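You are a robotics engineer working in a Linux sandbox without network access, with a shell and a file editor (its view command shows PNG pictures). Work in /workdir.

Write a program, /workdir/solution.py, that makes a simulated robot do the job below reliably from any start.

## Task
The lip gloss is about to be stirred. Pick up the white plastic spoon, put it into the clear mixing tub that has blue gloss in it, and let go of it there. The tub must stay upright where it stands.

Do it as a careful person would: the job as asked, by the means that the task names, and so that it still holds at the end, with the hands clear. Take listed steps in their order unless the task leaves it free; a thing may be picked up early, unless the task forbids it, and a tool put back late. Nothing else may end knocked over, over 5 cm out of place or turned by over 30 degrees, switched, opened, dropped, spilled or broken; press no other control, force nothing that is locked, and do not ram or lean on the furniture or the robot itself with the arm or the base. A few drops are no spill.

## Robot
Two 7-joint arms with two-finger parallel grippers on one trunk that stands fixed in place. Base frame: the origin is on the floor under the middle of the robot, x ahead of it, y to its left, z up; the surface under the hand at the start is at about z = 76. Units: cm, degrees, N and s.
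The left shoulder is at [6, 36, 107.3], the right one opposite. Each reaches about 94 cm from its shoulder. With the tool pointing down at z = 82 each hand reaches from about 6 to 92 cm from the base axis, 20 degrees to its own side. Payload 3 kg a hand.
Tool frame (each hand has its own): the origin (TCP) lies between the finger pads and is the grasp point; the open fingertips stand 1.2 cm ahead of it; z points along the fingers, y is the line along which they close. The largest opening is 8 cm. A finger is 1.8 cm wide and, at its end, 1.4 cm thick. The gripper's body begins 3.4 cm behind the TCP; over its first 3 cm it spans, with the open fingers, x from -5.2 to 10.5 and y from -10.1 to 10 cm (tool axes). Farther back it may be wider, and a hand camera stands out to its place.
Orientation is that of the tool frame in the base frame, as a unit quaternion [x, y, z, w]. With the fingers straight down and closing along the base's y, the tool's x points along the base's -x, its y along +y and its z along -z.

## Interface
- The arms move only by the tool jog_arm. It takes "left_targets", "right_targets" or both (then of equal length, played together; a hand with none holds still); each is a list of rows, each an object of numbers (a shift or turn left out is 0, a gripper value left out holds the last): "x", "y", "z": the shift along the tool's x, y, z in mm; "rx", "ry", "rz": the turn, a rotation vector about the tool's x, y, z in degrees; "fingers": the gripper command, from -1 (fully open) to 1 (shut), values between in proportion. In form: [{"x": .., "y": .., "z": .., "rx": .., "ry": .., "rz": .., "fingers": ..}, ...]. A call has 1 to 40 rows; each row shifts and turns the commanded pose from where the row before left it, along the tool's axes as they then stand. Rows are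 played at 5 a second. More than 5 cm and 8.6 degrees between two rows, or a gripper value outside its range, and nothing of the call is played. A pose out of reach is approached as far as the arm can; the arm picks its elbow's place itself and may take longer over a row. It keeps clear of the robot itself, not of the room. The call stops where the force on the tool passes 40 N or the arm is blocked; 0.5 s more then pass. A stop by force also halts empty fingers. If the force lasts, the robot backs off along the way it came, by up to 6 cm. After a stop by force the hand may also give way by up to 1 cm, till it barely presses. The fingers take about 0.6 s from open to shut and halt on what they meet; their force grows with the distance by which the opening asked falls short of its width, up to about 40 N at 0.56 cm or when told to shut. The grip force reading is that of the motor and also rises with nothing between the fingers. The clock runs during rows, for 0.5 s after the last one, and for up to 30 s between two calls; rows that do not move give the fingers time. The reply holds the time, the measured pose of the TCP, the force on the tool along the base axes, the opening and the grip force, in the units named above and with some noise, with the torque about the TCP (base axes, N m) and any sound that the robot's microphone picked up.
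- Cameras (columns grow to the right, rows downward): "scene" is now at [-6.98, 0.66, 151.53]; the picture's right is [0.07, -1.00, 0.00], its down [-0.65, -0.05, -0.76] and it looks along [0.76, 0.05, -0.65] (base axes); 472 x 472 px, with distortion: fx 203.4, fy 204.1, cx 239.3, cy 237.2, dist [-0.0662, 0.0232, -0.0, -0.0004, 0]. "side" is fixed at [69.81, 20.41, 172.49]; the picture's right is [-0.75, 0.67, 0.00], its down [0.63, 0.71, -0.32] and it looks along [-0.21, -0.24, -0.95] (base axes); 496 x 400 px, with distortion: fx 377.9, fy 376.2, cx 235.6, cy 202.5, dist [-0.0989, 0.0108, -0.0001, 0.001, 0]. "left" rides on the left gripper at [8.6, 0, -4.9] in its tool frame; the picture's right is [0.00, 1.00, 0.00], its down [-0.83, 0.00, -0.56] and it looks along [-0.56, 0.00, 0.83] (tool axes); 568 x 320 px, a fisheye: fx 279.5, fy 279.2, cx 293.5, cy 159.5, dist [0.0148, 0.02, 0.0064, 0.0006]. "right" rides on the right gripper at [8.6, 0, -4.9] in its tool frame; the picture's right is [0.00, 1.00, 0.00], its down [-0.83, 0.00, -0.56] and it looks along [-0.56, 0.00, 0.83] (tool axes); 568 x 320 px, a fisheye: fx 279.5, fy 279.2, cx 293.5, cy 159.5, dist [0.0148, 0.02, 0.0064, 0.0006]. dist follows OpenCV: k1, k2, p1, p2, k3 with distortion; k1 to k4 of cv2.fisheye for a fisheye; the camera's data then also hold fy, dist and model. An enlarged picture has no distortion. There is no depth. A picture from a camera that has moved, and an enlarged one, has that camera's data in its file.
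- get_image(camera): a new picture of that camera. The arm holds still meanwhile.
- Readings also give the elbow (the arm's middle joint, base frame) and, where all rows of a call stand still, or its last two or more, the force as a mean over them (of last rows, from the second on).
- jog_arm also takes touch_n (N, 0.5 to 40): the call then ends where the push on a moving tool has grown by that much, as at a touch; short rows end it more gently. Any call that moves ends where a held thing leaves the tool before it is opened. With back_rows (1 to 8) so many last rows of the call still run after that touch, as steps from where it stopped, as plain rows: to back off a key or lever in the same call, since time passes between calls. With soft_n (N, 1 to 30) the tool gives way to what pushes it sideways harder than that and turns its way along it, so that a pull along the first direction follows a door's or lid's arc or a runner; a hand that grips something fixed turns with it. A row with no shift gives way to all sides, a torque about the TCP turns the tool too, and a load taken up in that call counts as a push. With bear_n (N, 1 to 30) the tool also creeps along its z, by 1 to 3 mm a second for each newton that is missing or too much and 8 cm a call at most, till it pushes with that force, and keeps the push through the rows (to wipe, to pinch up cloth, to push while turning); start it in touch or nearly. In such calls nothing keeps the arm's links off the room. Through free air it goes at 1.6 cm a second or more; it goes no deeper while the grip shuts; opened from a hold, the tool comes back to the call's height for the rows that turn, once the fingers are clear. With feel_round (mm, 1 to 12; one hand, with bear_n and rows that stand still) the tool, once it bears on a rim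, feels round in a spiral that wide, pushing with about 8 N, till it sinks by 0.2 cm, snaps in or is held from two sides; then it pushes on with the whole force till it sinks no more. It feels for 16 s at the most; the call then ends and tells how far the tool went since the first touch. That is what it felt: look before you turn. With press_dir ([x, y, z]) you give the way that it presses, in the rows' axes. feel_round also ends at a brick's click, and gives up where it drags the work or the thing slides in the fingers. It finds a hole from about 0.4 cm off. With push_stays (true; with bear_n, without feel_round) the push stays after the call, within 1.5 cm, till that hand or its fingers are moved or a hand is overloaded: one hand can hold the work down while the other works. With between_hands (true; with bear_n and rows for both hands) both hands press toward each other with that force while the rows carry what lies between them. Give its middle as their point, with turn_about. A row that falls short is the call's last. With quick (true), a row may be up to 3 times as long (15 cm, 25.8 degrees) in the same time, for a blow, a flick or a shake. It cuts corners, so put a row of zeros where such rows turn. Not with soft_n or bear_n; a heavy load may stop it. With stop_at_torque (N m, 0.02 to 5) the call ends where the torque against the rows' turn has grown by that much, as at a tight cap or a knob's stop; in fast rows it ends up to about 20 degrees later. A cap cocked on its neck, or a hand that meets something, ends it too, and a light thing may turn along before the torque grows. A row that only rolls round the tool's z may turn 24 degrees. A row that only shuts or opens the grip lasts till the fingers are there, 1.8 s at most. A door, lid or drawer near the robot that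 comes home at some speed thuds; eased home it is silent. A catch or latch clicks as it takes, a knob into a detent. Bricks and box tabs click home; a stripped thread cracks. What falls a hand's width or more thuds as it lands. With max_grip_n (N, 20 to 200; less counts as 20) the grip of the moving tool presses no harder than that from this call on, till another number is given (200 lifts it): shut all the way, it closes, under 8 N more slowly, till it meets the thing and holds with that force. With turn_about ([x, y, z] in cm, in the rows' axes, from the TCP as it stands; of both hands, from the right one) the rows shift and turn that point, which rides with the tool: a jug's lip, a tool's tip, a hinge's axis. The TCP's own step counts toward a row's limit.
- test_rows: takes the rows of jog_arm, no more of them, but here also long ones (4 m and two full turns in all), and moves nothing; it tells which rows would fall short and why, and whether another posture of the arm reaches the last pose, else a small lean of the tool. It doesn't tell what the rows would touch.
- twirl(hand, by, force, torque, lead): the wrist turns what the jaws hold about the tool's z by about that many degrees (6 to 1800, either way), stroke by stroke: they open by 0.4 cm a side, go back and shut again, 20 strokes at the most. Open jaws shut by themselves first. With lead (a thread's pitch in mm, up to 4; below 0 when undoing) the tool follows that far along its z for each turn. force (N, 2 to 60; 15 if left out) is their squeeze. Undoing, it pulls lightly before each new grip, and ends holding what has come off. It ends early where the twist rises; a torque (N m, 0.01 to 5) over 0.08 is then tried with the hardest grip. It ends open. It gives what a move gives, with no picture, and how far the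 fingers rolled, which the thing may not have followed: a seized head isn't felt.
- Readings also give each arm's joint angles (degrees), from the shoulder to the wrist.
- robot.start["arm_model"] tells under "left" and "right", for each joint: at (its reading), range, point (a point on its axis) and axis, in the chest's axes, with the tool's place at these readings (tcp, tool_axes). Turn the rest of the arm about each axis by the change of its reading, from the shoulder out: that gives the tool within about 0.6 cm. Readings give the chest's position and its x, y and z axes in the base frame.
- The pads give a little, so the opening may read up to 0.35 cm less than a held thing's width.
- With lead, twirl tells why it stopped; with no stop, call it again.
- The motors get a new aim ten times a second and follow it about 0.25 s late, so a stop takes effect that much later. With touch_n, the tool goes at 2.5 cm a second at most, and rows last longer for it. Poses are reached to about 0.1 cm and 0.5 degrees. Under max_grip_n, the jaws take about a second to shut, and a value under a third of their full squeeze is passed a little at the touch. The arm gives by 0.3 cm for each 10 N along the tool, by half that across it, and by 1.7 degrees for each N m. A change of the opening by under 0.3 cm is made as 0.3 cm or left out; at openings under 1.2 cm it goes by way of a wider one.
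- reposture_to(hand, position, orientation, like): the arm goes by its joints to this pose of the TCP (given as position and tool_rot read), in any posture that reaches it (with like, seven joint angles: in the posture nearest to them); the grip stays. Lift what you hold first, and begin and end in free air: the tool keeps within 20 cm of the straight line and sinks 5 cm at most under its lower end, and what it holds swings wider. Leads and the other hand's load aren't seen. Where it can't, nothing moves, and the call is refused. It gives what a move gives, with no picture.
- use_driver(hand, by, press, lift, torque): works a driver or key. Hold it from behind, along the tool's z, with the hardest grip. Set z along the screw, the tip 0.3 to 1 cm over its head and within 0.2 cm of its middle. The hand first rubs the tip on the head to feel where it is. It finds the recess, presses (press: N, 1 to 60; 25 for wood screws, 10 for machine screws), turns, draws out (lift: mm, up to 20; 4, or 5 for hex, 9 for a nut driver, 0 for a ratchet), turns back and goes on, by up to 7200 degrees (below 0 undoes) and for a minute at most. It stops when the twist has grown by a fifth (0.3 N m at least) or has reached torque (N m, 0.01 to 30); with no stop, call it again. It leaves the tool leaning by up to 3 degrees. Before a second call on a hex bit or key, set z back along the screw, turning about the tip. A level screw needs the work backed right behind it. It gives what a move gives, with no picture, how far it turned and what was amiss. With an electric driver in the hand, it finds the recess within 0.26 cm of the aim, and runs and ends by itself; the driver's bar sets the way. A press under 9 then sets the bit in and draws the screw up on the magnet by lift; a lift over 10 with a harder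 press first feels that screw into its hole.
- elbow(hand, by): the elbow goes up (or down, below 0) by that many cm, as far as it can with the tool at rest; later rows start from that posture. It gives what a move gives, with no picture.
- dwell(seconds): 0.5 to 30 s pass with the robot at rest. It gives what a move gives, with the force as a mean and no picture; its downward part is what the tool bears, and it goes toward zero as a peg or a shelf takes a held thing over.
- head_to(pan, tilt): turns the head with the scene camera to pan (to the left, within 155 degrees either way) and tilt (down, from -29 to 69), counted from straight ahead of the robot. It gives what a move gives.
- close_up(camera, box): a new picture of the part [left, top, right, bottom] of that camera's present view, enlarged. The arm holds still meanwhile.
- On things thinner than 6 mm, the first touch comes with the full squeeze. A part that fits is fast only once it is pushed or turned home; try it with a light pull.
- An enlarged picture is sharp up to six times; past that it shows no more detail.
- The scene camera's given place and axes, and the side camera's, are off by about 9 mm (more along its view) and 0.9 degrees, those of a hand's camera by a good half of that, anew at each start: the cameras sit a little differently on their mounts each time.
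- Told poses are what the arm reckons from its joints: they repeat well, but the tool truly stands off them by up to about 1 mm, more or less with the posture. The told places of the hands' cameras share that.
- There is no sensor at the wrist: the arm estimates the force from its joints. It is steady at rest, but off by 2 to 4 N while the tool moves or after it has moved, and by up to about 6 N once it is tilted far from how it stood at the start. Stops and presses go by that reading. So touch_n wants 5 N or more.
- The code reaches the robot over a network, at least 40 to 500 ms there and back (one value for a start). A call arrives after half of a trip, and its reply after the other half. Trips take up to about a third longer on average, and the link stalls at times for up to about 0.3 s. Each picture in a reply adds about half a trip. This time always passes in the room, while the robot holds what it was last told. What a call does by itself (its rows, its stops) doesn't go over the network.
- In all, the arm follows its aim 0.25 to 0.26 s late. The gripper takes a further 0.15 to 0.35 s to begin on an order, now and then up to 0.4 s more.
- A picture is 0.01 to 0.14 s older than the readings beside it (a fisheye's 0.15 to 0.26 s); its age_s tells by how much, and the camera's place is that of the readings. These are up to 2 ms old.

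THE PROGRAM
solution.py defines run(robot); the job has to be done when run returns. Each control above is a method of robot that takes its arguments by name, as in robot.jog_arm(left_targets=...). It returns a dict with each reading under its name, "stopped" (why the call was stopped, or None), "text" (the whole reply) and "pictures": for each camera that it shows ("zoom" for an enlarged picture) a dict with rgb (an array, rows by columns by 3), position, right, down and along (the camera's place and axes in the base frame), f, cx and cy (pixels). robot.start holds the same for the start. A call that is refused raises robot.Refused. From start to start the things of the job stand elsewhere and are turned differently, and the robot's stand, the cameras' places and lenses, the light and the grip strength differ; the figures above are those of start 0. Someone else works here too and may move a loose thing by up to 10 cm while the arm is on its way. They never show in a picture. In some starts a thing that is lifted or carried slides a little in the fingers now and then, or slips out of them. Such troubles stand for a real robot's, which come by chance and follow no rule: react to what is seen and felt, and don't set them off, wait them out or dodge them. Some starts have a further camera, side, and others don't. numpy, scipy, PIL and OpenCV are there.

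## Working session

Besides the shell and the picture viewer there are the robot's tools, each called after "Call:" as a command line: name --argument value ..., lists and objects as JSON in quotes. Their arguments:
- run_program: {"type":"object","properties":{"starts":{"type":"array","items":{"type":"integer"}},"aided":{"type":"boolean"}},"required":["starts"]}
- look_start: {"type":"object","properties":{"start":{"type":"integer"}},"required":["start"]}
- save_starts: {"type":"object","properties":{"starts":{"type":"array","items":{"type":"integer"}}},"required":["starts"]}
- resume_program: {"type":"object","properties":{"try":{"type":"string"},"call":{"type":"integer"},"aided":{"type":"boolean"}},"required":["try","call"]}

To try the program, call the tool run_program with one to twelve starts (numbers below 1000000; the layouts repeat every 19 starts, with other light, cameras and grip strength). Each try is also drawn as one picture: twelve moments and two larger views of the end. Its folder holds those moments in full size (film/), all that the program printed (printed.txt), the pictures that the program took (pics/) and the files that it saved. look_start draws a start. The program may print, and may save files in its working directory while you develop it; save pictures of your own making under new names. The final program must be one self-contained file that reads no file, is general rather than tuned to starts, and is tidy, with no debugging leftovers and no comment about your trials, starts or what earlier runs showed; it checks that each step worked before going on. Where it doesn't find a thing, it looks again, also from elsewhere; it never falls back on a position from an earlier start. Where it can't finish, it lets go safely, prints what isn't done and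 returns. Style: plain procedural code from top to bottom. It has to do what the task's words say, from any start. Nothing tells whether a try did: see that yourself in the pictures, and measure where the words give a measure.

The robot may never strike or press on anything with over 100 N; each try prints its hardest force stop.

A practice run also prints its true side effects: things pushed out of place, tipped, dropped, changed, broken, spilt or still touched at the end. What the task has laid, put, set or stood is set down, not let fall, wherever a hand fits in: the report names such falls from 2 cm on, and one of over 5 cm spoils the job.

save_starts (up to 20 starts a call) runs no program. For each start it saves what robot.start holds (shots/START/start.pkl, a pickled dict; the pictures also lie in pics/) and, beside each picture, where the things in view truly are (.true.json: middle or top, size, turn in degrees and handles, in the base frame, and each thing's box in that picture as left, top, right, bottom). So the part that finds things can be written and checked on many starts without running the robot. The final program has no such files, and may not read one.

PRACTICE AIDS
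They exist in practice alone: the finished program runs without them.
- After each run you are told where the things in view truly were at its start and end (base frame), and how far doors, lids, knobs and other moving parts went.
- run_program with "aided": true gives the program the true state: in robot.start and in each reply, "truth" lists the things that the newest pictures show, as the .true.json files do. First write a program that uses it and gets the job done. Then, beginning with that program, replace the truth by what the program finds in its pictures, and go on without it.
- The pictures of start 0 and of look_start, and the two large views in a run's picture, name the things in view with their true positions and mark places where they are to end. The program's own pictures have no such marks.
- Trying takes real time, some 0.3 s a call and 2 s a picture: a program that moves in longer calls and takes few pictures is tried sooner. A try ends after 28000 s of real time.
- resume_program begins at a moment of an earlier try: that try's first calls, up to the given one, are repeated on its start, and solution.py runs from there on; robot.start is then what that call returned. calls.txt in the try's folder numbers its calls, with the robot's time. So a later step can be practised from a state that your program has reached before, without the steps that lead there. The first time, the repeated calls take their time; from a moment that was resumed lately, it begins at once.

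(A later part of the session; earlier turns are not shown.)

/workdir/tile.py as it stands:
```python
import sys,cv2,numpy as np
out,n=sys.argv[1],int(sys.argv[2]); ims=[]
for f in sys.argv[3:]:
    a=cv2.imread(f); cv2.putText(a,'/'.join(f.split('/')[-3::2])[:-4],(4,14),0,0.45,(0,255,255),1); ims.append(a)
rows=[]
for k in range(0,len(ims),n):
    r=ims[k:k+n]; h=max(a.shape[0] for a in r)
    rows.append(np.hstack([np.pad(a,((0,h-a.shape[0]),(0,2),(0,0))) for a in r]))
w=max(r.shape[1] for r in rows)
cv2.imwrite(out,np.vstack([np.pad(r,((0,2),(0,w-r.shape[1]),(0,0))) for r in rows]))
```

View /workdir/v/a.png

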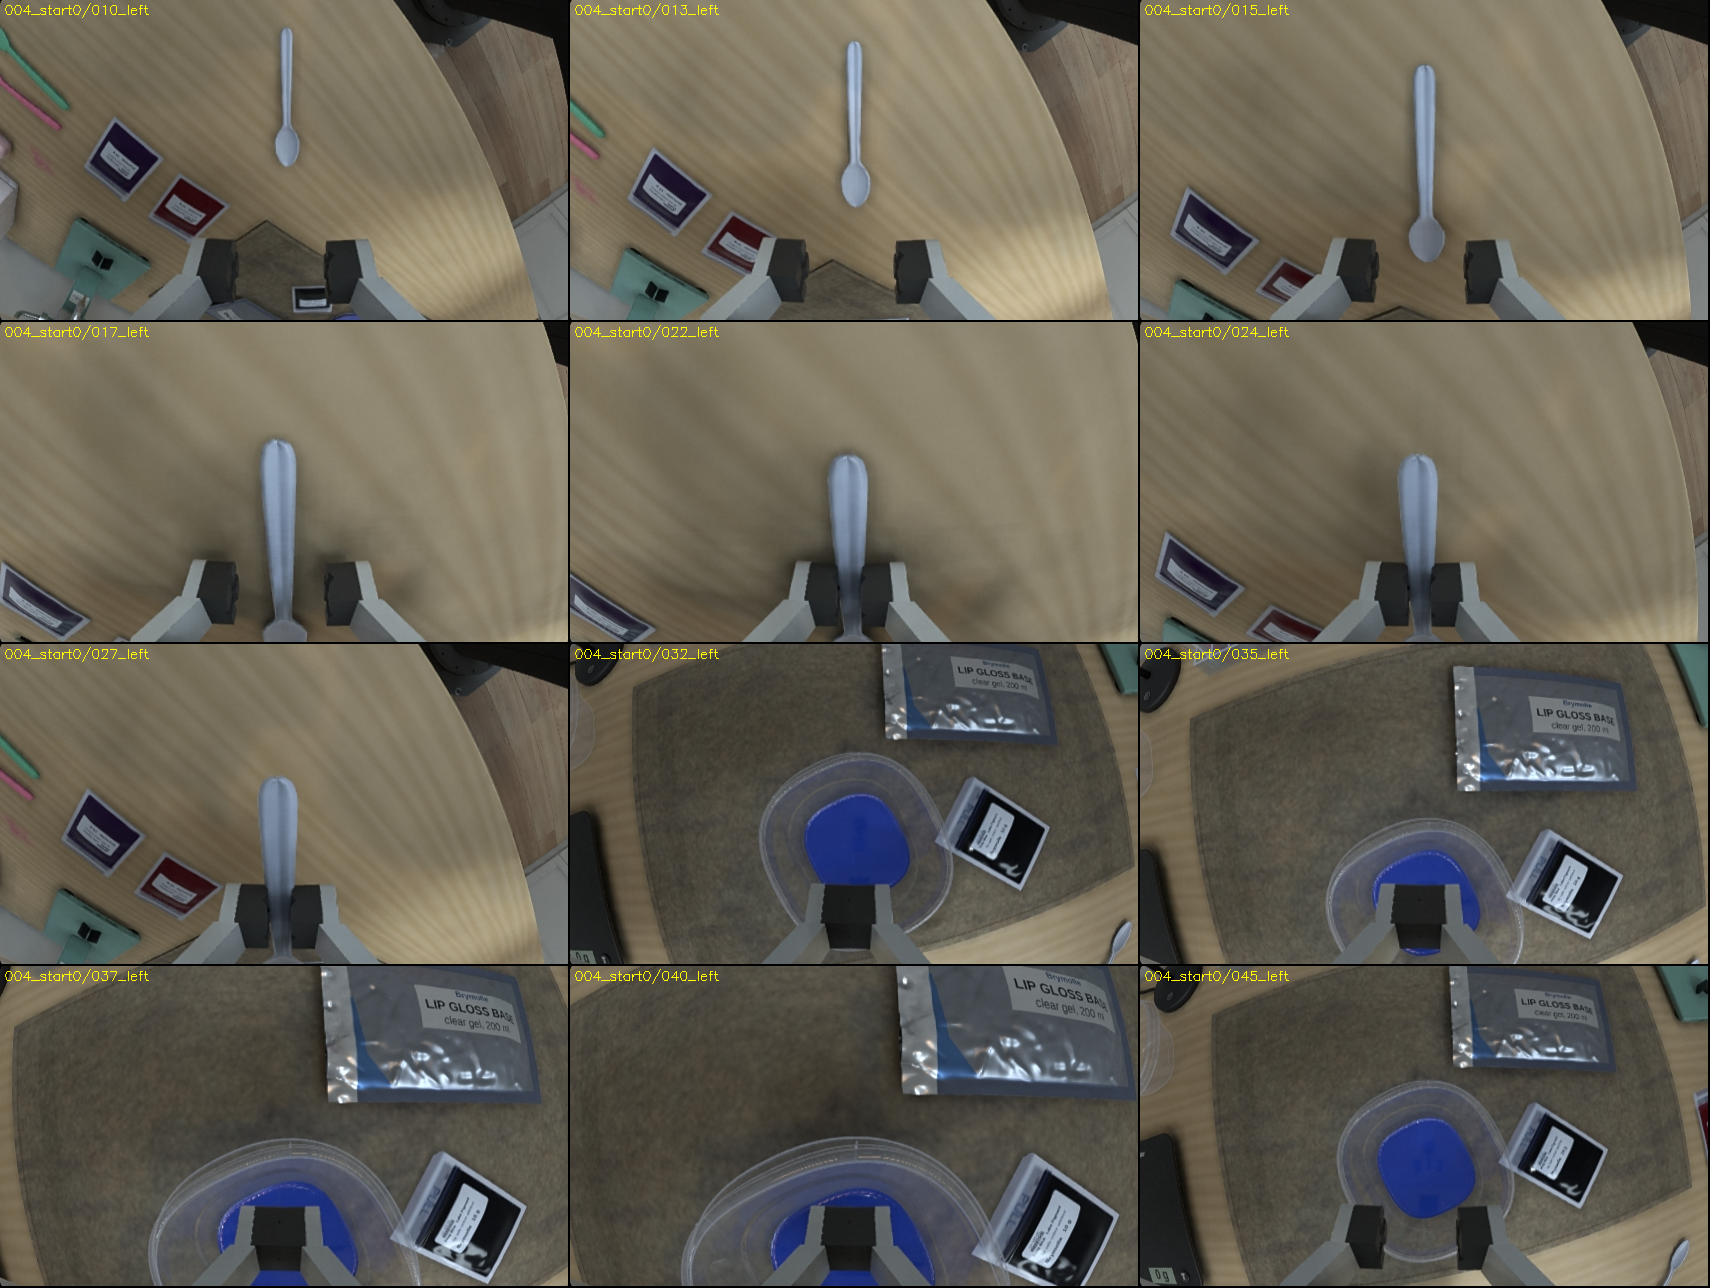

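View /workdir/v/b.png

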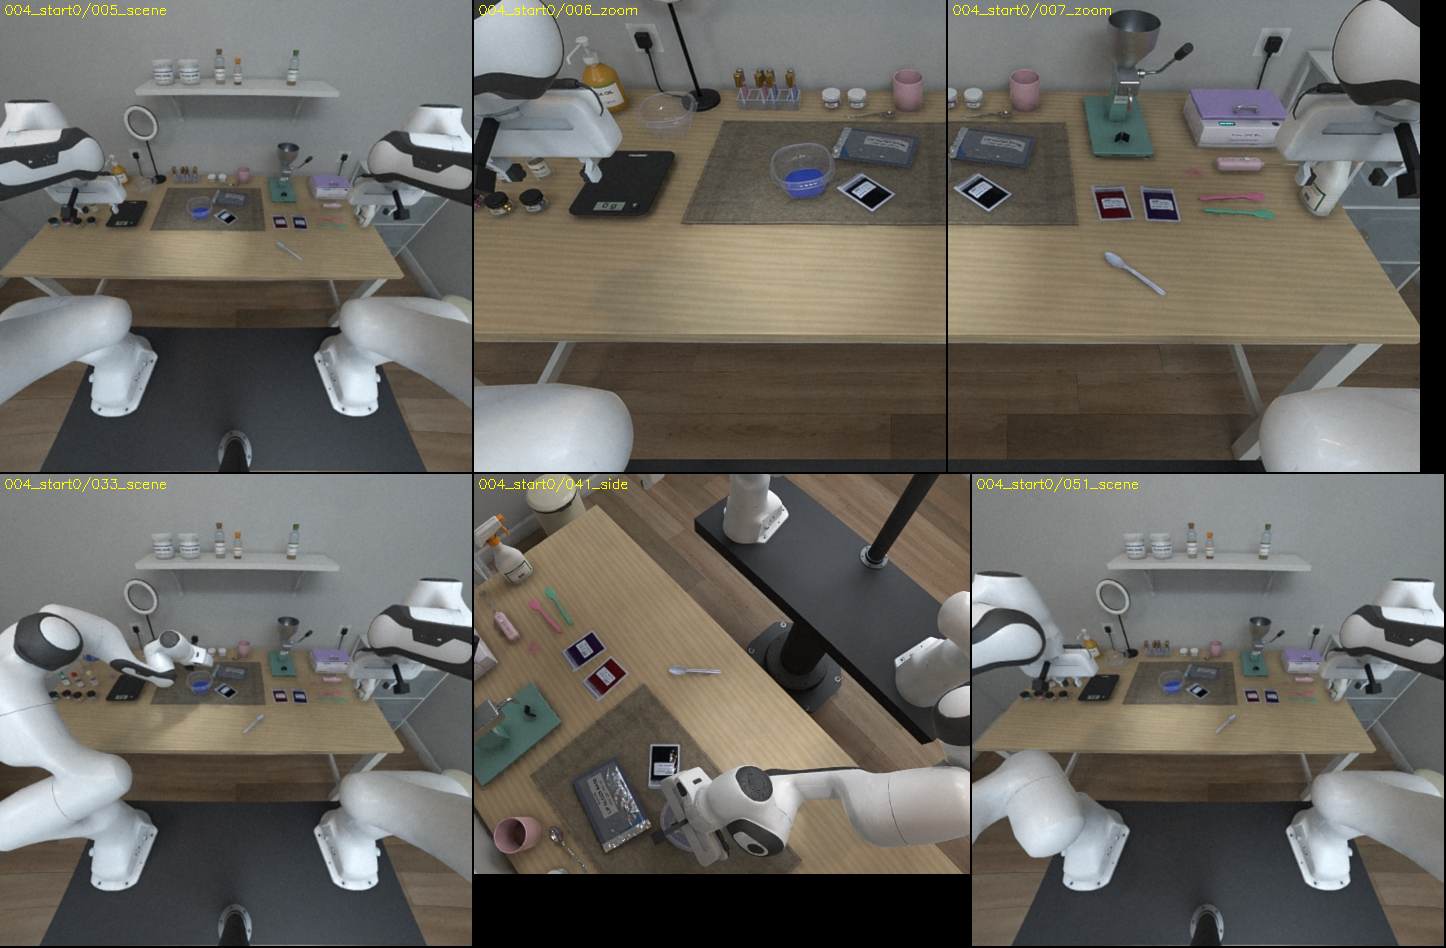

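Call:
run_program --starts '[1,2,3,4,7,8]' --aided true

```text
start 1: the program ran to its end; ended at 55 s after 44 calls; force stops 0; side effects: none; picture: runs/005_start1/film.png
truly, at the start (base frame, cm): plastic spoon middle [50.1, -20.1, 76.2], turned -41.0 degrees; mixing tub middle [71.0, 25.0, 79.9], turned -76.0 degrees; pigment pouch middle [65.8, -28.8, 76.3], turned -93.0 degrees; blue pouch zip middle [71.7, 14.1, 76.8], turned to -0.0 degrees (shut 0.0, open 70.0); pigment pouch middle [68.9, 11.0, 76.8], turned -42.0 degrees; pigment pouch middle [66.1, -18.1, 76.3], turned -86.0 degrees; filler lever middle [88.9, -30.1, 97.9], turned to -0.0 degrees (shut 0.0, open 50.0); work towel middle [77.8, 20.0, 76.3], its own corners [[58.8, 50.1, 76.3], [58.8, -9.9, 76.3], [96.9, -10.0, 76.3], [96.8, 50.0, 76.3]], 100% lying open; purple pouch zip middle [70.0, -29.0, 76.3], turned to -0.0 degrees (shut 0.0, open 70.0); red pouch zip middle [70.2, -17.8, 76.3], turned to -0.0 degrees (shut 0.0, open 70.0)
truly, at the end (base frame, cm): plastic spoon middle [48.8, -18.5, 76.2], turned -40.0 degrees; mixing tub middle [71.0, 25.0, 79.9], turned -76.0 degrees; alcohol spray trigger middle [61.9, -63.5, 94.0], turned to -0.0 degrees (shut 0.0, open 20.0); mini spatula middle [63.0, -45.7, 76.3], turned -95.0 degrees; alcohol spray middle [65.0, -63.5, 87.2], turned 0.0 degrees
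truly, parts that move: blue pouch zip turns from 0 (shut) to 70 (open) degrees: -0 at the start, -0 to -0 on the way, -0 at the end; filler lever turns from 0 (shut) to 50 (open) degrees: -0 at the start, -0 to -0 on the way, -0 at the end; purple pouch zip turns from 0 (shut) to 70 (open) degrees: -0 at the start, -0 to -0 on the way, -0 at the end; red pouch zip turns from 0 (shut) to 70 (open) degrees: -0 at the start, -0 to -0 on the way, -0 at the end; alcohol spray trigger turns from 0 (shut) to 20 (open) degrees: -0 at the start, -0 to -0 on the way, -0 at the end; mixer switch slides from 0 (shut) to 7 (open) mm: 0 at the start, 0 to 0 on the way, 0 at the end; kitchen scale tare button slides from 0 (shut) to 2 (open) mm: -0 at the start, -0 to -0 on the way, -0 at the end
.2 stop=None F[0.1, -1.0, -0.7] o0.81 g24.8 q[ 36  46  19  92 -20  45  22] | spoon [50.1, -20.0, 80.0] y-41.0 t4 tool [-2.41  0.02  1.21] tub [71.0, 25.0, 79.9] -76.0
25.9 left [ 48.3 -18.4  90. ] y-41 t-0 err 0.07 0.4 stop=stopped in row 3 (left hand): the held thing left the tool; the commanded pose is now the measured one F[-1.0, -1.8, 0.0] o0.0 g20.1 q[ 34  37  22  93 -16  52  21] | spoon [48.8, -18.5, 76.3] y-40.0 t9 tool [-0.42  0.24 13.71] tub [71.0, 25.0, 79.9] -76.0
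    ['stopped in row 3 (left hand): the held thing left the tool; the commanded pose is now the measured one']
30.8 left [49.3 28.7 92.1] y-190 t0 err 0.12 0.5 stop=None F[0.0, -1.3, 0.6] o0.0 g19.6 q[ -19   -4   29  149    4   35 -183] | spoon [48.8, -18.5, 76.2] y-40.0 t9 tool [ 7.45 46.54 16.04] tub [71.0, 25.0, 79.9] -76.0
33.5 left [70.  25.2 93.7] y-189 t38 err 0.14 0.8 stop=None F[0.5, -0.8, -1.3] o0.0 g19.8 q[   9   22   -6  126  -38   -8 -145] | spoon [48.8, -18.5, 76.2] y-40.0 t9 tool [-21.61  46.65   4.83] tub [71.0, 25.0, 79.9] -76.0
35.5 left [75.  24.4 92.8] y-190 t39 err 0.06 0.5 stop=None F[1.2, -0.7, -0.6] o0.0 g19.3 q[   3   29    2  116  -37   -5 -147] | spoon [48.8, -18.5, 76.2] y-40.0 t9 tool [-25.21  46.47   1.24] tub [71.0, 25.0, 79.9] -76.0
38.0 left [74.9 24.4 86.8] y-190 t39 err 0.06 0.3 stop=None F[0.7, -0.7, 0.2] o0.0 g19.8 q[  13   37  -10  114  -37  -13 -144] | spoon [48.8, -18.5, 76.2] y-40.0 t9 tool [-21.04  46.67  -3.7 ] tub [71.0, 25.0, 79.9] -76.0
40.3 left [74.9 24.3 83.8] y-190 t39 err 0.06 0.3 stop=None F[1.0, -1.8, 1.5] o0.0 g19.7 q[  15   41  -12  112  -36  -15 -143] | spoon [48.8, -18.5, 76.2] y-40.0 t9 tool [-19.23  46.59  -5.64] tub [71.0, 25.0, 79.9] -76.0
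42.7 grip 2.6 o2.61 g0.1 F[1.3, -2.0, 1.7] None spoon [48.8, -18.5, 76.2] y-40.0 t9 tool [-19.2   46.62  -5.67] tub [71.0, 25.0, 79.9] -76.0
45.4 left [70.  25.2 95.7] y-190 t39 err 0.09 0.4 stop=None F[1.9, -0.7, -1.4] o2.61 g0.0 q[   3   19    0  126  -43   -6 -143] | spoon [48.8, -18.5, 76.2] y-40.0 t9 tool [-22.57  46.71   6.61] tub [71.0, 25.0, 79.9] -76.0
47.7 left [ 49.3  28.6 104.1] y-190 t0 err 0.13 0.5 stop=None F[-0.5, -0.9, -0.3] o2.61 g0.0 q[ -17  -19   26  142   10   55 -188] | spoon [48.8, -18.5, 76.2] y-40.0 t9 tool [ 7.21 46.5  27.89] tub [71.0, 25.0, 79.9] -76.0
53.9 left [ 38.1  41.9 112.2] y0 t0 err 0.26 0.5 stop=None F[0.3, -1.0, 0.6] o2.61 g0.0 q[-58 -54  37 147  29  82 -39] | spoon [48.8, -18.5, 76.2] y-40.0 t9 tool [-10.52 -60.61  35.69] tub [71.0, 25.0, 79.9] -76.0

start 2: the program ran to its end; ended at 54 s after 44 calls; force stops 0; side effects: none; picture: runs/005_start2/film.png
truly, at the start (base frame, cm): plastic spoon middle [50.5, -18.9, 76.2], turned -41.0 degrees; mixing tub middle [81.0, 20.0, 79.9], turned -76.0 degrees; pigment pouch middle [76.1, -23.1, 76.3], turned -86.0 degrees; pigment pouch middle [75.8, -33.8, 76.3], turned -93.0 degrees; pigment pouch middle [78.9, 6.0, 76.8], turned -42.0 degrees; blue pouch zip middle [81.7, 9.1, 76.8], turned to -0.0 degrees (shut 0.0, open 70.0); red pouch zip middle [80.2, -22.8, 76.3], turned to -0.0 degrees (shut 0.0, open 70.0); purple pouch zip middle [80.0, -34.0, 76.3], turned to -0.0 degrees (shut 0.0, open 70.0); work towel middle [87.8, 15.0, 76.3], its own corners [[68.8, 45.1, 76.3], [68.8, -14.9, 76.3], [106.9, -15.0, 76.3], [106.8, 45.0, 76.3]], 100% lying open
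truly, at the end (base frame, cm): plastic spoon middle [84.8, 19.2, 80.8], turned 168.0 degrees; mixing tub middle [81.0, 20.0, 79.9], turned -76.0 degrees
truly, parts that move: blue pouch zip turns from 0 (shut) to 70 (open) degrees: -0 at the start, -0 to -0 on the way, -0 at the end; red pouch zip turns from 0 (shut) to 70 (open) degrees: -0 at the start, -0 to -0 on the way, -0 at the end; purple pouch zip turns from 0 (shut) to 70 (open) degrees: -0 at the start, -0 to -0 on the way, -0 at the end; kitchen scale tare button slides from 0 (shut) to 2 (open) mm: -0 at the start, -0 to -0 on the way, -0 at the end
 tub [81.0, 20.0, 79.9] -76.0
22.3 grip 0 o0.78 g44.1 F[0.2, 0.8, -0.5] None spoon [50.5, -18.8, 76.3] y-42.0 t4 tool [-2.29  0.    1.18] tub [81.0, 20.0, 79.9] -76.0
24.1 left [ 48.8 -17.3  81.2] y-41 t-0 err 0.07 0.4 stop=None F[-0.8, -0.8, 0.8] o0.78 g43.7 q[ 36  45  18  94 -18  44  20] | spoon [50.5, -18.8, 80.0] y-42.0 t4 tool [-2.31 -0.    1.19] tub [81.0, 20.0, 79.9] -76.0
25.8 left [ 48.8 -17.3  89.9] y-41 t0 err 0.09 0.2 stop=None F[1.5, -1.0, -1.2] o0.81 g43.5 q[ 34  36  20  95 -15  52  19] | spoon [50.4, -18.7, 88.5] y-41.0 t1 tool [-2.11  0.01  1.44] tub [81.0, 20.0, 79.9] -76.0
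30.6 left [59.5 24.6 92.2] y-192 t-0 err 0.16 0.5 stop=None F[1.3, -0.2, 1.5] o0.72 g44.4 q[ -29   16   41  127  -16   42 -168] | spoon [57.7, 25.0, 90.7] y168.0 t1 tool [-1.86 -0.06  1.46] tub [81.0, 20.0, 79.9] -76.0
33.3 left [80.  20.1 93.8] y-192 t39 err 0.14 0.5 stop=None F[1.4, -1.5, 0.3] o0.7 g44.2 q[  -7   37   17  102  -45    6 -145] | spoon [79.6, 20.1, 91.6] y168.0 t40 tool [-1.62  0.05  1.47] tub [81.0, 20.0, 79.9] -76.0
35.3 left [84.9 19.2 92.8] y-192 t39 err 0.07 0.2 stop=None F[1.5, -1.2, 1.2] o0.7 g43.9 q[  -6   46   19   88  -43   11 -150] | spoon [84.6, 19.2, 90.7] y168.0 t40 tool [-1.6   0.04  1.46] tub [81.0, 20.0, 79.9] -76.0
37.7 left [84.9 19.2 86.8] y-192 t39 err 0.03 0.1 stop=None F[0.8, -1.0, 0.9] o0.7 g44.0 q[  -2   52   14   85  -46    6 -145] | spoon [84.5, 19.2, 84.6] y168.0 t40 tool [-1.67  0.04  1.42] tub [81.0, 20.0, 79.9] -76.0
40.2 left [84.8 19.2 83.8] y-192 t39 err 0.05 0.1 stop=None F[1.4, -2.0, 1.6] o0.7 g43.8 q[  -1   56   11   83  -47    4 -144] | spoon [84.5, 19.2, 81.6] y168.0 t40 tool [-1.63  0.02  1.45] tub [81.0, 20.0, 79.9] -76.0
42.5 grip 2.6 o2.61 g0.1 F[1.7, -1.8, 1.7] None spoon [84.8, 19.2, 80.8] y168.0 t35 tool [-1.93 -0.03  2.29] tub [81.0, 20.0, 79.9] -76.0
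45.0 left [80.1 20.2 95.7] y-192 t39 err 0.08 0.1 stop=None F[1.4, -2.3, 1.7] o2.61 g0.1 q[  -9   36   19  102  -46    8 -145] | spoon [84.8, 19.2, 80.8] y168.0 t35 tool [-5.640e+00 -1.000e-02  1.466e+01] tub [81.0, 20.0, 79.9] -76.0
47.2 left [ 59.4  24.5 104. ] y-192 t0 err 0.11 0.3 stop=None F[0.2, -1.4, 1.8] o2.61 g0.1 q[ -36    2   49  122   -2   57 -178] | spoon [84.8, 19.2, 80.8] y168.0 t35 tool [25.91 -0.   23.25] tub [81.0, 20.0, 79.9] -76.0
53.7 left [ 38.   42.  112.2] y0 t-0 err 0.24 0.3 stop=None F[1.6, 0.1, 0.9] o2.61 g0.0 q[-61 -56  38 147  31  84 -41] | spoon [84.8, 19.2, 80.8] y168.0 t35 tool [-46.68 -23.06  31.34] tub [81.0, 20.0, 79.9] -76.0

start 3: the program ran to its end; ended at 50 s after 44 calls; force stops 0; side effects: none; picture: runs/005_start3/film.png
truly, at the start (base frame, cm): plastic spoon middle [51.2, 4.1, 76.2], turned -71.0 degrees; mixing tub middle [81.0, 15.0, 79.9], turned -76.0 degrees; pigment pouch middle [76.1, -28.1, 76.3], turned -86.0 degrees; red pouch zip middle [80.2, -27.8, 76.3], turned to -0.0 degrees (shut 0.0, open 70.0); pigment pouch middle [75.8, -38.8, 76.3], turned -93.0 degrees; pigment pouch middle [78.9, 1.0, 76.8], turned -42.0 degrees
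truly, at the end (base frame, cm): plastic spoon middle [83.8, 14.2, 80.6], turned 164.0 degrees; mixing tub middle [80.7, 15.1, 79.9], turned -76.0 degrees
truly, parts that move: red pouch zip turns from 0 (shut) to 70 (open) degrees: -0 at the start, -0 to -0 on the way, -0 at the end; blue pouch zip turns from 0 (shut) to 70 (open) degrees: -0 at the start, -0 to -0 on the way, -0 at the end; kitchen scale tare button slides from 0 (shut) to 2 (open) mm: -0 at the start, -0 to -0 on the way, -0 at the end
ool [-2.43 -0.01  1.21] tub [81.0, 15.0, 79.9] -76.0
20.1 grip 0 o0.78 g38.8 F[0.4, -0.8, 0.1] None spoon [51.2, 4.1, 76.3] y-71.0 t4 tool [-2.43 -0.03  1.12] tub [81.0, 15.0, 79.9] -76.0
21.8 left [50.5  6.4 81.3] y-71 t0 err 0.06 0.5 stop=None F[-0.7, -0.4, 0.1] o0.78 g38.9 q[ 25  24   8 130  -7  27 -32] | spoon [51.3, 4.2, 79.5] y-71.0 t6 tool [-2.32  0.03  1.79] tub [81.0, 15.0, 79.9] -76.0
23.3 left [50.5  6.4 90. ] y-71 t0 err 0.04 0.0 stop=None F[0.3, -0.2, -0.7] o0.78 g39.6 q[ 23  13  10 130  -4  37 -35] | spoon [51.3, 4.2, 88.2] y-71.0 t6 tool [-2.35  0.04  1.81] tub [81.0, 15.0, 79.9] -76.0
27.4 left [59.9 20.8 91.9] y-195 t0 err 0.19 0.4 stop=None F[0.4, -0.6, 0.6] o0.78 g39.2 q[  -4   15   20  125   -7   42 -175] | spoon [57.6, 21.5, 90.1] y165.0 t6 tool [-2.41 -0.03  1.76] tub [81.0, 15.0, 79.9] -76.0
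29.8 left [79.9 15.2 93.8] y-196 t39 err 0.12 0.4 stop=None F[-0.6, -0.4, 0.8] o0.78 g38.7 q[   7   37    7  101  -22    3 -163] | spoon [79.2, 15.4, 90.9] y164.0 t44 tool [-2.39  0.    1.77] tub [81.0, 15.0, 79.9] -76.0
31.6 left [84.8 13.9 92.9] y-195 t39 err 0.13 0.3 stop=None F[-0.9, 1.4, 1.5] o0.78 g39.3 q[   7   46    8   87  -22    9 -164] | spoon [84.1, 14.2, 90.0] y164.0 t45 tool [-2.41 -0.06  1.79] tub [81.0, 15.0, 79.9] -76.0
33.8 left [84.8 14.  86.7] y-196 t39 err 0.09 0.3 stop=None F[-0.1, -1.7, 0.4] o0.78 g38.7 q[   8   53    6   84  -23    4 -163] | spoon [84.2, 14.2, 83.8] y164.0 t45 tool [-2.35 -0.04  1.82] tub [81.0, 15.0, 79.9] -76.0
35.9 left [84.8 13.9 83.8] y-196 t39 err 0.09 0.1 stop=None F[0.8, -1.3, 2.9] o0.78 g39.2 q[  11   56    4   83  -20    2 -164] | spoon [83.8, 14.2, 81.1] y164.0 t38 tool [-2.49 -0.04  1.48] tub [80.6, 15.1, 79.9] -76.0
38.4 grip 2.6 o2.58 g0.0 F[0.5, -0.9, 1.4] None spoon [83.8, 14.2, 80.6] y164.0 t33 tool [-2.77 -0.03  1.84] tub [80.7, 15.1, 79.9] -76.0
40.9 left [80.1 15.2 95.7] y-196 t39 err 0.14 0.1 stop=None F[-0.1, 0.6, 0.8] o2.58 g0.0 q[   6   35    8  101  -22    5 -163] | spoon [83.8, 14.2, 80.6] y164.0 t33 tool [-6.53  0.02 14.16] tub [80.7, 15.1, 79.9] -76.0
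43.1 left [ 59.8  21.  104.1] y-196 t0 err 0.12 0.5 stop=None F[-2.1, 0.7, 0.3] o2.58 g0.1 q[  -6    4   22  119   -2   57 -179] | spoon [83.8, 14.2, 80.6] y164.0 t33 tool [24.81  0.06 23.67] tub [80.7, 15.1, 79.9] -76.0
49.4 left [ 38.   41.9 112.1] y0 t0 err 0.14 0.6 stop=None F[-0.4, 0.7, 0.3] o2.58 g0.0 q[-36 -46  20 149  15  76 -25] | spoon [83.8, 14.2, 80.6] y164.0 t33 tool [-45.92 -27.8   31.27] tub [80.7, 15.1, 79.9] -76.0

start 4: the program ran to its end; ended at 56 s after 44 calls; force stops 0; side effects: none; picture: runs/005_start4/film.png
truly, at the start (base frame, cm): plastic spoon middle [36.1, 6.0, 76.2], turned -126.0 degrees; mixing tub middle [71.0, 20.0, 79.9], turned -76.0 degrees; pigment pouch middle [66.1, -23.1, 76.3], turned -86.0 degrees; red pouch zip middle [70.2, -22.8, 76.3], turned to -0.0 degrees (shut 0.0, open 70.0); pigment pouch middle [68.9, 6.0, 76.8], turned -42.0 degrees; blue pouch zip middle [71.7, 9.1, 76.8], turned to -0.0 degrees (shut 0.0, open 70.0); pigment pouch middle [65.8, -33.8, 76.3], turned -93.0 degrees; filler lever middle [88.9, -35.1, 97.9], turned to -0.0 degrees (shut 0.0, open 50.0); purple pouch zip middle [70.0, -34.0, 76.3], turned to -0.0 degrees (shut 0.0, open 70.0); foil pouch middle [84.5, 4.3, 77.6], turned -12.0 degrees; kitchen scale tare button middle [62.4, 55.5, 77.9], slid to -0.0 (shut 0.0, open 0.2); work towel middle [77.8, 15.0, 76.3], its own corners [[58.8, 45.1, 76.3], [58.8, -14.9, 76.3], [96.9, -15.0, 76.3], [96.8, 45.0, 76.3]], 100% lying open; tube filler middle [95.0, -28.0, 89.8], turned -90.0 degrees
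truly, at the end (base frame, cm): plastic spoon middle [49.0, 18.0, 76.6], turned -158.0 degrees; mixing tub middle [71.0, 20.0, 79.9], turned -76.0 degrees; alcohol spray trigger middle [61.9, -68.5, 94.0], turned to -0.0 degrees (shut 0.0, open 20.0); kitchen scale tare button middle [62.4, 55.5, 77.9], slid to -0.0 (shut 0.0, open 0.2); mini spatula middle [63.0, -50.7, 76.3], turned -95.0 degrees
truly, parts that move: red pouch zip turns from 0 (shut) to 70 (open) degrees: -0 at the start, -0 to -0 on the way, -0 at the end; blue pouch zip turns from 0 (shut) to 70 (open) degrees: -0 at the start, -0 to -0 on the way, -0 at the end; filler lever turns from 0 (shut) to 50 (open) degrees: -0 at the start, -0 to -0 on the way, -0 at the end; purple pouch zip turns from 0 (shut) to 70 (open) degrees: -0 at the start, -0 to -0 on the way, -0 at the end; kitchen scale tare button slides from 0 (shut) to 2 (open) mm: -0 at the start, -0 to -0 on the way, -0 at the end; alcohol spray trigger turns from 0 (shut) to 20 (open) degrees: -0 at the start, -0 to -0 on the way, -0 at the end
 0.6] o0.79 g35.2 q[ 41  12   0 151  -1  17 -84] | spoon [36.1, 6.1, 80.1] y-126.0 t5 tool [-2.37 -0.05  1.14] tub [71.0, 20.0, 79.9] -76.0
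27.3 left [37.5  8.  89.9] y-126 t-0 err 0.11 0.1 stop=None F[0.0, 0.4, 1.0] o0.79 g35.8 q[ 40  -3   1 152   0  31 -85] | spoon [36.1, 6.1, 88.8] y-126.0 t5 tool [-2.4   0.01  1.13] tub [71.0, 20.0, 79.9] -76.0
30.2 left [49.7 25.3 91.9] y-194 t-0 err 0.10 0.4 stop=stopped in row 9 (left hand): the held thing left the tool; the commanded pose is now the measured one F[0.4, 0.7, -0.1] o0.0 g24.8 q[  30   -2  -16  146    0   36 -180] | spoon [48.7, 18.6, 77.1] y-164.0 t139 tool [ 0.66  6.61 14.86] tub [71.0, 20.0, 79.9] -76.0
    ['heard: thud', 'stopped in row 9 (left hand): the held thing left the tool; the commanded pose is now the measured one']
33.1 left [70.  20.2 93.8] y-194 t39 err 0.05 0.2 stop=None F[-0.1, 0.6, 2.5] o0.0 g25.1 q[  14   22    2  127   15   -8 -194] | spoon [49.0, 18.0, 76.6] y-158.0 t176 tool [-26.29   7.17   0.9 ] tub [71.0, 20.0, 79.9] -76.0
35.3 left [74.9 19.1 92.8] y-194 t39 err 0.04 0.1 stop=None F[0.9, 0.4, 2.4] o0.0 g24.8 q[  16   30    0  116   13   -5 -192] | spoon [49.0, 18.0, 76.6] y-158.0 t176 tool [-29.52   7.24  -3.01] tub [71.0, 20.0, 79.9] -76.0
37.9 left [74.8 19.1 86.8] y-194 t39 err 0.03 0.1 stop=None F[0.3, 0.3, 2.0] o0.0 g25.0 q[  14   38    2  114   11  -11 -190] | spoon [49.0, 18.0, 76.6] y-158.0 t176 tool [-25.7    7.26  -7.76] tub [71.0, 20.0, 79.9] -76.0
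40.5 left [74.8 19.  83.8] y-194 t39 err 0.04 0.2 stop=None F[-0.3, -0.6, 2.2] o0.0 g24.5 q[  13   42    3  113   10  -14 -190] | spoon [49.0, 18.0, 76.6] y-158.0 t176 tool [-23.77   7.28 -10.11] tub [71.0, 20.0, 79.9] -76.0
43.1 grip 2.6 o2.59 g0.0 F[-0.3, -0.7, 2.1] None spoon [49.0, 18.0, 76.6] y-158.0 t176 tool [-23.78   7.24 -10.11] tub [71.0, 20.0, 79.9] -76.0
45.9 left [69.9 20.3 95.7] y-194 t39 err 0.10 0.1 stop=None F[-0.3, -0.3, 2.5] o2.59 g0.0 q[  15   20    0  128    7   -7 -186] | spoon [49.0, 18.0, 76.6] y-158.0 t176 tool [-27.41   7.28   2.38] tub [71.0, 20.0, 79.9] -76.0
48.3 left [ 49.7  25.2 104. ] y-193 t0 err 0.13 0.4 stop=None F[1.1, -0.1, 1.0] o2.59 g0.2 q[  19  -15   -5  140   -1   55 -178] | spoon [49.0, 18.0, 76.6] y-158.0 t176 tool [ 0.9   7.11 27.46] tub [71.0, 20.0, 79.9] -76.0
54.8 left [ 38.   42.  112.2] y0 t-0 err 0.18 0.4 stop=None F[-0.2, 0.2, 0.5] o2.59 g0.1 q[-25 -44  12 149   9  74 -19] | spoon [49.0, 18.0, 76.6] y-158.0 t176 tool [-10.79 -24.02  35.65] tub [71.0, 20.0, 79.9] -76.0

start 7: the program ran to its end; ended at 54 s after 45 calls; force stops 0; side effects: none; picture: runs/005_start7/film.png
truly, at the start (base frame, cm): plastic spoon middle [42.3, -20.2, 76.2], turned 113.0 degrees; mixing tub middle [76.0, 15.0, 79.9], turned -76.0 degrees; pigment pouch middle [71.1, -28.1, 76.3], turned -86.0 degrees; kitchen scale tare button middle [67.4, 50.5, 77.9], slid to -0.0 (shut 0.0, open 0.2); pigment pouch middle [70.8, -38.8, 76.3], turned -93.0 degrees
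truly, at the end (base frame, cm): plastic spoon middle [78.9, 14.0, 80.6], turned 163.0 degrees; mixing tub middle [76.0, 15.0, 79.9], turned -76.0 degrees
truly, parts that move: kitchen scale tare button slides from 0 (shut) to 2 (open) mm: -0 at the start, -0 to -0 on the way, -0 at the end; blue pouch zip turns from 0 (shut) to 70 (open) degrees: -0 at the start, -0 to -0 on the way, -0 at the end; red pouch zip turns from 0 (shut) to 70 (open) degrees: -0 at the start, -0 to -0 on the way, -0 at the end; purple pouch zip turns from 0 (shut) to 70 (open) degrees: -0 at the start, -0 to -0 on the way, -0 at the end
15.0, 79.9] -76.0
25.1 grip 0 o0.79 g36.9 F[-0.9, -0.1, -0.3] None spoon [42.3, -20.2, 76.2] y113.0 t4 tool [-2.42  0.02  1.21] tub [76.0, 15.0, 79.9] -76.0
26.9 left [ 43.3 -22.3  81.3] y-247 t0 err 0.06 0.1 stop=None F[-1.5, -0.4, -1.5] o0.79 g37.1 q[  51   45    7   92   -8   44 -185] | spoon [42.3, -20.1, 80.1] y113.0 t4 tool [-2.43  0.02  1.17] tub [76.0, 15.0, 79.9] -76.0
28.4 left [ 43.3 -22.2  90. ] y-247 t-0 err 0.11 0.3 stop=None F[-1.3, 0.3, -2.4] o0.79 g37.4 q[  51   36    8   93   -5   52 -186] | spoon [42.3, -20.0, 88.8] y113.0 t4 tool [-2.44  0.03  1.17] tub [76.0, 15.0, 79.9] -76.0
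32.5 left [55.  21.2 92.1] y-197 t0 err 0.14 0.4 stop=None F[-2.3, 0.1, 0.4] o0.79 g37.4 q[  26    7   -9  135    1   38 -180] | spoon [52.7, 21.9, 90.9] y163.0 t4 tool [-2.37  0.01  1.18] tub [76.0, 15.0, 79.9] -76.0
35.0 left [75.1 15.2 93.8] y-197 t39 err 0.08 0.3 stop=None F[-3.5, 0.3, -0.1] o0.79 g37.5 q[  19   30   -1  114   11   -3 -190] | spoon [74.0, 15.6, 91.4] y163.0 t35 tool [-2.4  -0.03  1.19] tub [76.0, 15.0, 79.9] -76.0
36.7 left [79.8 13.9 92.8] y-196 t39 err 0.05 0.4 stop=None F[-4.3, -0.7, -0.1] o0.79 g36.9 q[  20   38   -3  102    9    1 -187] | spoon [78.7, 14.2, 90.4] y164.0 t35 tool [-2.37 -0.03  1.14] tub [76.0, 15.0, 79.9] -76.0
38.8 left [79.8 13.9 86.7] y-197 t39 err 0.07 0.3 stop=None F[-1.7, -1.3, 0.8] o0.79 g37.0 q[  18   45    0   99    7   -3 -186] | spoon [78.7, 14.2, 84.3] y163.0 t34 tool [-2.4   0.03  1.2 ] tub [76.0, 15.0, 79.9] -76.0
40.9 left [79.9 13.8 83.8] y-197 t39 err 0.15 0.3 stop=None F[-3.2, -0.5, 0.7] o0.79 g37.0 q[  18   49    0   98    6   -6 -186] | spoon [78.8, 14.1, 81.4] y163.0 t35 tool [-2.43 -0.01  1.16] tub [76.0, 15.0, 79.9] -76.0
43.0 grip 2.6 o2.57 g0.0 F[-3.1, -0.5, 0.7] None spoon [78.9, 14.0, 80.6] y163.0 t32 tool [-2.83  0.06  1.86] tub [76.0, 15.0, 79.9] -76.0
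45.2 left [75.  15.3 95.7] y-196 t39 err 0.12 0.4 stop=None F[-2.6, -1.6, 0.2] o2.57 g0.2 q[  20   28   -2  114   10   -1 -188] | spoon [78.9, 14.0, 80.6] y163.0 t32 tool [-6.26  0.12 14.31] tub [76.0, 15.0, 79.9] -76.0
47.4 left [ 54.9  21.3 104. ] y-197 t0 err 0.05 0.4 stop=None F[0.0, -1.0, -1.8] o2.57 g0.1 q[  25   -4   -8  129   -1   56 -179] | spoon [78.9, 14.0, 80.6] y163.0 t32 tool [25.01  0.25 23.51] tub [76.0, 15.0, 79.9] -76.0
53.9 left [ 38.  42. 112.] y0 t0 err 0.05 0.5 stop=None F[-0.6, 0.1, 0.0] o2.57 g0.0 q[-15 -42   4 150   3  73 -13] | spoon [78.9, 14.0, 80.6] y163.0 t32 tool [-40.9  -28.16  31.29] tub [76.0, 15.0, 79.9] -76.0

start 8: the program ran to its end; ended at 60 s after 44 calls; force stops 0; side effects: none; picture: runs/005_start8/film.png
truly, at the start (base frame, cm): plastic spoon middle [37.3, 12.2, 76.2], turned -85.0 degrees; mixing tub middle [71.0, 15.0, 79.9], turned -76.0 degrees; pigment pouch middle [66.1, -28.1, 76.3], turned -86.0 degrees; kitchen scale tare button middle [62.4, 50.5, 77.9], slid to -0.0 (shut 0.0, open 0.2); red pouch zip middle [70.2, -27.8, 76.3], turned to -0.0 degrees (shut 0.0, open 70.0); pigment pouch middle [68.9, 1.0, 76.8], turned -42.0 degrees; blue pouch zip middle [71.7, 4.1, 76.8], turned to -0.0 degrees (shut 0.0, open 70.0); pigment pouch middle [65.8, -38.8, 76.3], turned -93.0 degrees; filler lever middle [88.9, -40.1, 97.9], turned to -0.0 degrees (shut 0.0, open 50.0); purple pouch zip middle [70.0, -39.0, 76.3], turned to -0.0 degrees (shut 0.0, open 70.0); kitchen scale middle [71.0, 56.0, 76.9], turned -90.0 degrees; foil pouch middle [84.5, -0.7, 77.6], turned -12.0 degrees; work towel middle [77.8, 10.0, 76.3], its own corners [[58.8, 40.1, 76.3], [58.8, -19.9, 76.3],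 [96.9, -20.0, 76.3], [96.8, 40.0, 76.3]], 100% lying open; lid middle [64.0, 73.0, 79.1], turned -81.0 degrees; tube filler middle [95.0, -33.0, 89.8], turned -90.0 degrees; glitter jar middle [64.0, 73.0, 77.6], turned -81.0 degrees
truly, at the end (base frame, cm): plastic spoon middle [74.0, 14.0, 80.6], turned 162.0 degrees; mixing tub middle [71.0, 15.0, 79.9], turned -76.0 degrees; kitchen scale tare button middle [62.4, 50.5, 77.9], slid to -0.0 (shut 0.0, open 0.2); alcohol spray trigger middle [61.9, -73.5, 94.0], turned to -0.0 degrees (shut 0.0, open 20.0); pigment pouch middle [65.8, -38.8, 76.3], turned -93.0 degrees
truly, parts that move: kitchen scale tare button slides from 0 (shut) to 2 (open) mm: -0 at the start, -0 to -0 on the way, -0 at the end; red pouch zip turns from 0 (shut) to 70 (open) degrees: -0 at the start, -0 to -0 on the way, -0 at the end; blue pouch zip turns from 0 (shut) to 70 (open) degrees: -0 at the start, -0 to -0 on the way, -0 at the end; filler lever turns from 0 (shut) to 50 (open) degrees: -0 at the start, -0 to -0 on the way, -0 at the end; purple pouch zip turns from 0 (shut) to 70 (open) degrees: -0 at the start, -0 to -0 on the way, -0 at the end; alcohol spray trigger turns from 0 (shut) to 20 (open) degrees: -0 at the start, -0 to -0 on the way, -0 at the end
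 tub [71.0, 15.0, 79.9] -76.0
23.8 grip 0 o0.79 g27.0 F[0.4, -1.3, -0.2] None spoon [37.3, 12.2, 76.3] y-86.0 t5 tool [-2.35 -0.02  1.15] tub [71.0, 15.0, 79.9] -76.0
26.1 left [37.1 14.6 81.3] y-85 t0 err 0.07 0.3 stop=None F[0.6, -1.1, -0.7] o0.79 g27.2 q[ 24   8   9 159  -7  13 -46] | spoon [37.4, 12.2, 80.1] y-85.0 t5 tool [-2.39  0.05  1.16] tub [71.0, 15.0, 79.9] -76.0
28.2 left [37.2 14.5 89.9] y-85 t0 err 0.09 0.1 stop=None F[0.1, -0.9, -1.5] o0.79 g27.0 q[ 23 -10  12 160   4  30 -53] | spoon [37.4, 12.2, 88.8] y-85.0 t5 tool [-2.32  0.04  1.13] tub [71.0, 15.0, 79.9] -76.0
32.6 left [50.  21.8 92. ] y-197 t0 err 0.05 0.5 stop=None F[-0.9, 0.4, 0.9] o0.79 g26.7 q[  22    0   -5  144    0   36 -180] | spoon [47.8, 22.5, 90.8] y162.0 t5 tool [-2.36  0.01  1.2 ] tub [71.0, 15.0, 79.9] -76.0
35.5 left [69.9 15.3 93.8] y-198 t39 err 0.12 0.3 stop=None F[0.2, -1.0, -1.3] o0.79 g27.4 q[  18   24    1  125    2   -8 -182] | spoon [68.9, 15.6, 91.5] y162.0 t36 tool [-2.3   0.06  1.16] tub [71.0, 15.0, 79.9] -76.0
38.2 left [74.8 13.6 92.7] y-198 t39 err 0.14 0.3 stop=None F[0.6, -0.2, -1.7] o0.79 g27.4 q[  19   32   -1  113    5   -4 -184] | spoon [73.9, 13.9, 90.5] y162.0 t36 tool [-2.1   0.04  1.17] tub [71.0, 15.0, 79.9] -76.0
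40.8 left [74.8 13.8 86.8] y-198 t39 err 0.06 0.3 stop=None F[0.0, -0.9, 1.8] o0.79 g26.9 q[  17   39    1  111    3  -10 -183] | spoon [73.9, 14.1, 84.5] y162.0 t36 tool [-2.16  0.01  1.15] tub [71.0, 15.0, 79.9] -76.0
43.5 left [74.8 13.8 83.8] y-198 t39 err 0.04 0.4 stop=None F[0.4, -0.6, 0.1] o0.79 g27.0 q[  18   43    0  110    2  -12 -182] | spoon [74.0, 14.0, 81.5] y162.0 t35 tool [-2.09  0.06  1.25] tub [71.0, 15.0, 79.9] -76.0
46.2 grip 2.6 o2.57 g0.0 F[1.0, -0.8, -0.4] None spoon [74.0, 14.0, 80.6] y162.0 t32 tool [-2.63  0.02  2.04] tub [71.0, 15.0, 79.9] -76.0
49.1 left [70.  15.4 95.7] y-198 t39 err 0.11 0.3 stop=None F[0.7, -1.2, -1.1] o2.57 g0.1 q[  18   22    1  125    9   -6 -188] | spoon [74.0, 14.0, 80.6] y162.0 t32 tool [-6.250e+00  1.000e-02  1.437e+01] tub [71.0, 15.0, 79.9] -76.0
51.7 left [ 50.   21.7 104. ] y-198 t0 err 0.11 0.2 stop=None F[0.7, -0.1, -1.0] o2.57 g0.0 q[  25  -13   -7  138   -2   55 -178] | spoon [74.0, 14.0, 80.6] y162.0 t32 tool [25.15 -0.08 23.47] tub [71.0, 15.0, 79.9] -76.0
58.5 left [ 38.   42.  112.1] y0 t-0 err 0.11 0.3 stop=None F[0.5, -1.4, 0.2] o2.57 g0.0 q[-20 -43   8 150   6  73 -16] | spoon [74.0, 14.0, 80.6] y162.0 t32 tool [-35.8  -28.09  31.65] tub [71.0, 15.0, 79.9] -76.0
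```

```bash
cd /workdir; for s in 2 3; do ls runs/005_start$s/pics/*left.png | tr '\n' ' '; echo; done; python3 tile.py v/a.png 3 $(ls runs/005_start3/pics/*left.png | sed -n '6,15p') $(ls runs/005_start2/pics/*left.png | sed -n '6p;10p;13p'); python3 tile.py v/b.png 3 $(for s in 2 3 7 8 4; do ls runs/005_start$s/pics/*zoom.png | tail -1; done)  runs/005_start4/pics/05*scene.png
```

```text
runs/005_start2/pics/000_left.png runs/005_start2/pics/010_left.png runs/005_start2/pics/013_left.png runs/005_start2/pics/015_left.png runs/005_start2/pics/017_left.png runs/005_start2/pics/022_left.png runs/005_start2/pics/024_left.png runs/005_start2/pics/027_left.png runs/005_start2/pics/029_left.png runs/005_start2/pics/032_left.png runs/005_start2/pics/035_left.png runs/005_start2/pics/037_left.png runs/005_start2/pics/040_left.png runs/005_start2/pics/043_left.png runs/005_start2/pics/045_left.png 
runs/005_start3/pics/000_left.png runs/005_start3/pics/010_left.png runs/005_start3/pics/012_left.png runs/005_start3/pics/015_left.png runs/005_start3/pics/017_left.png runs/005_start3/pics/022_left.png runs/005_start3/pics/024_left.png runs/005_start3/pics/027_left.png runs/005_start3/pics/029_left.png runs/005_start3/pics/032_left.png runs/005_start3/pics/035_left.png runs/005_start3/pics/037_left.png runs/005_start3/pics/040_left.png runs/005_start3/pics/043_left.png runs/005_start3/pics/045_left.png 
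```

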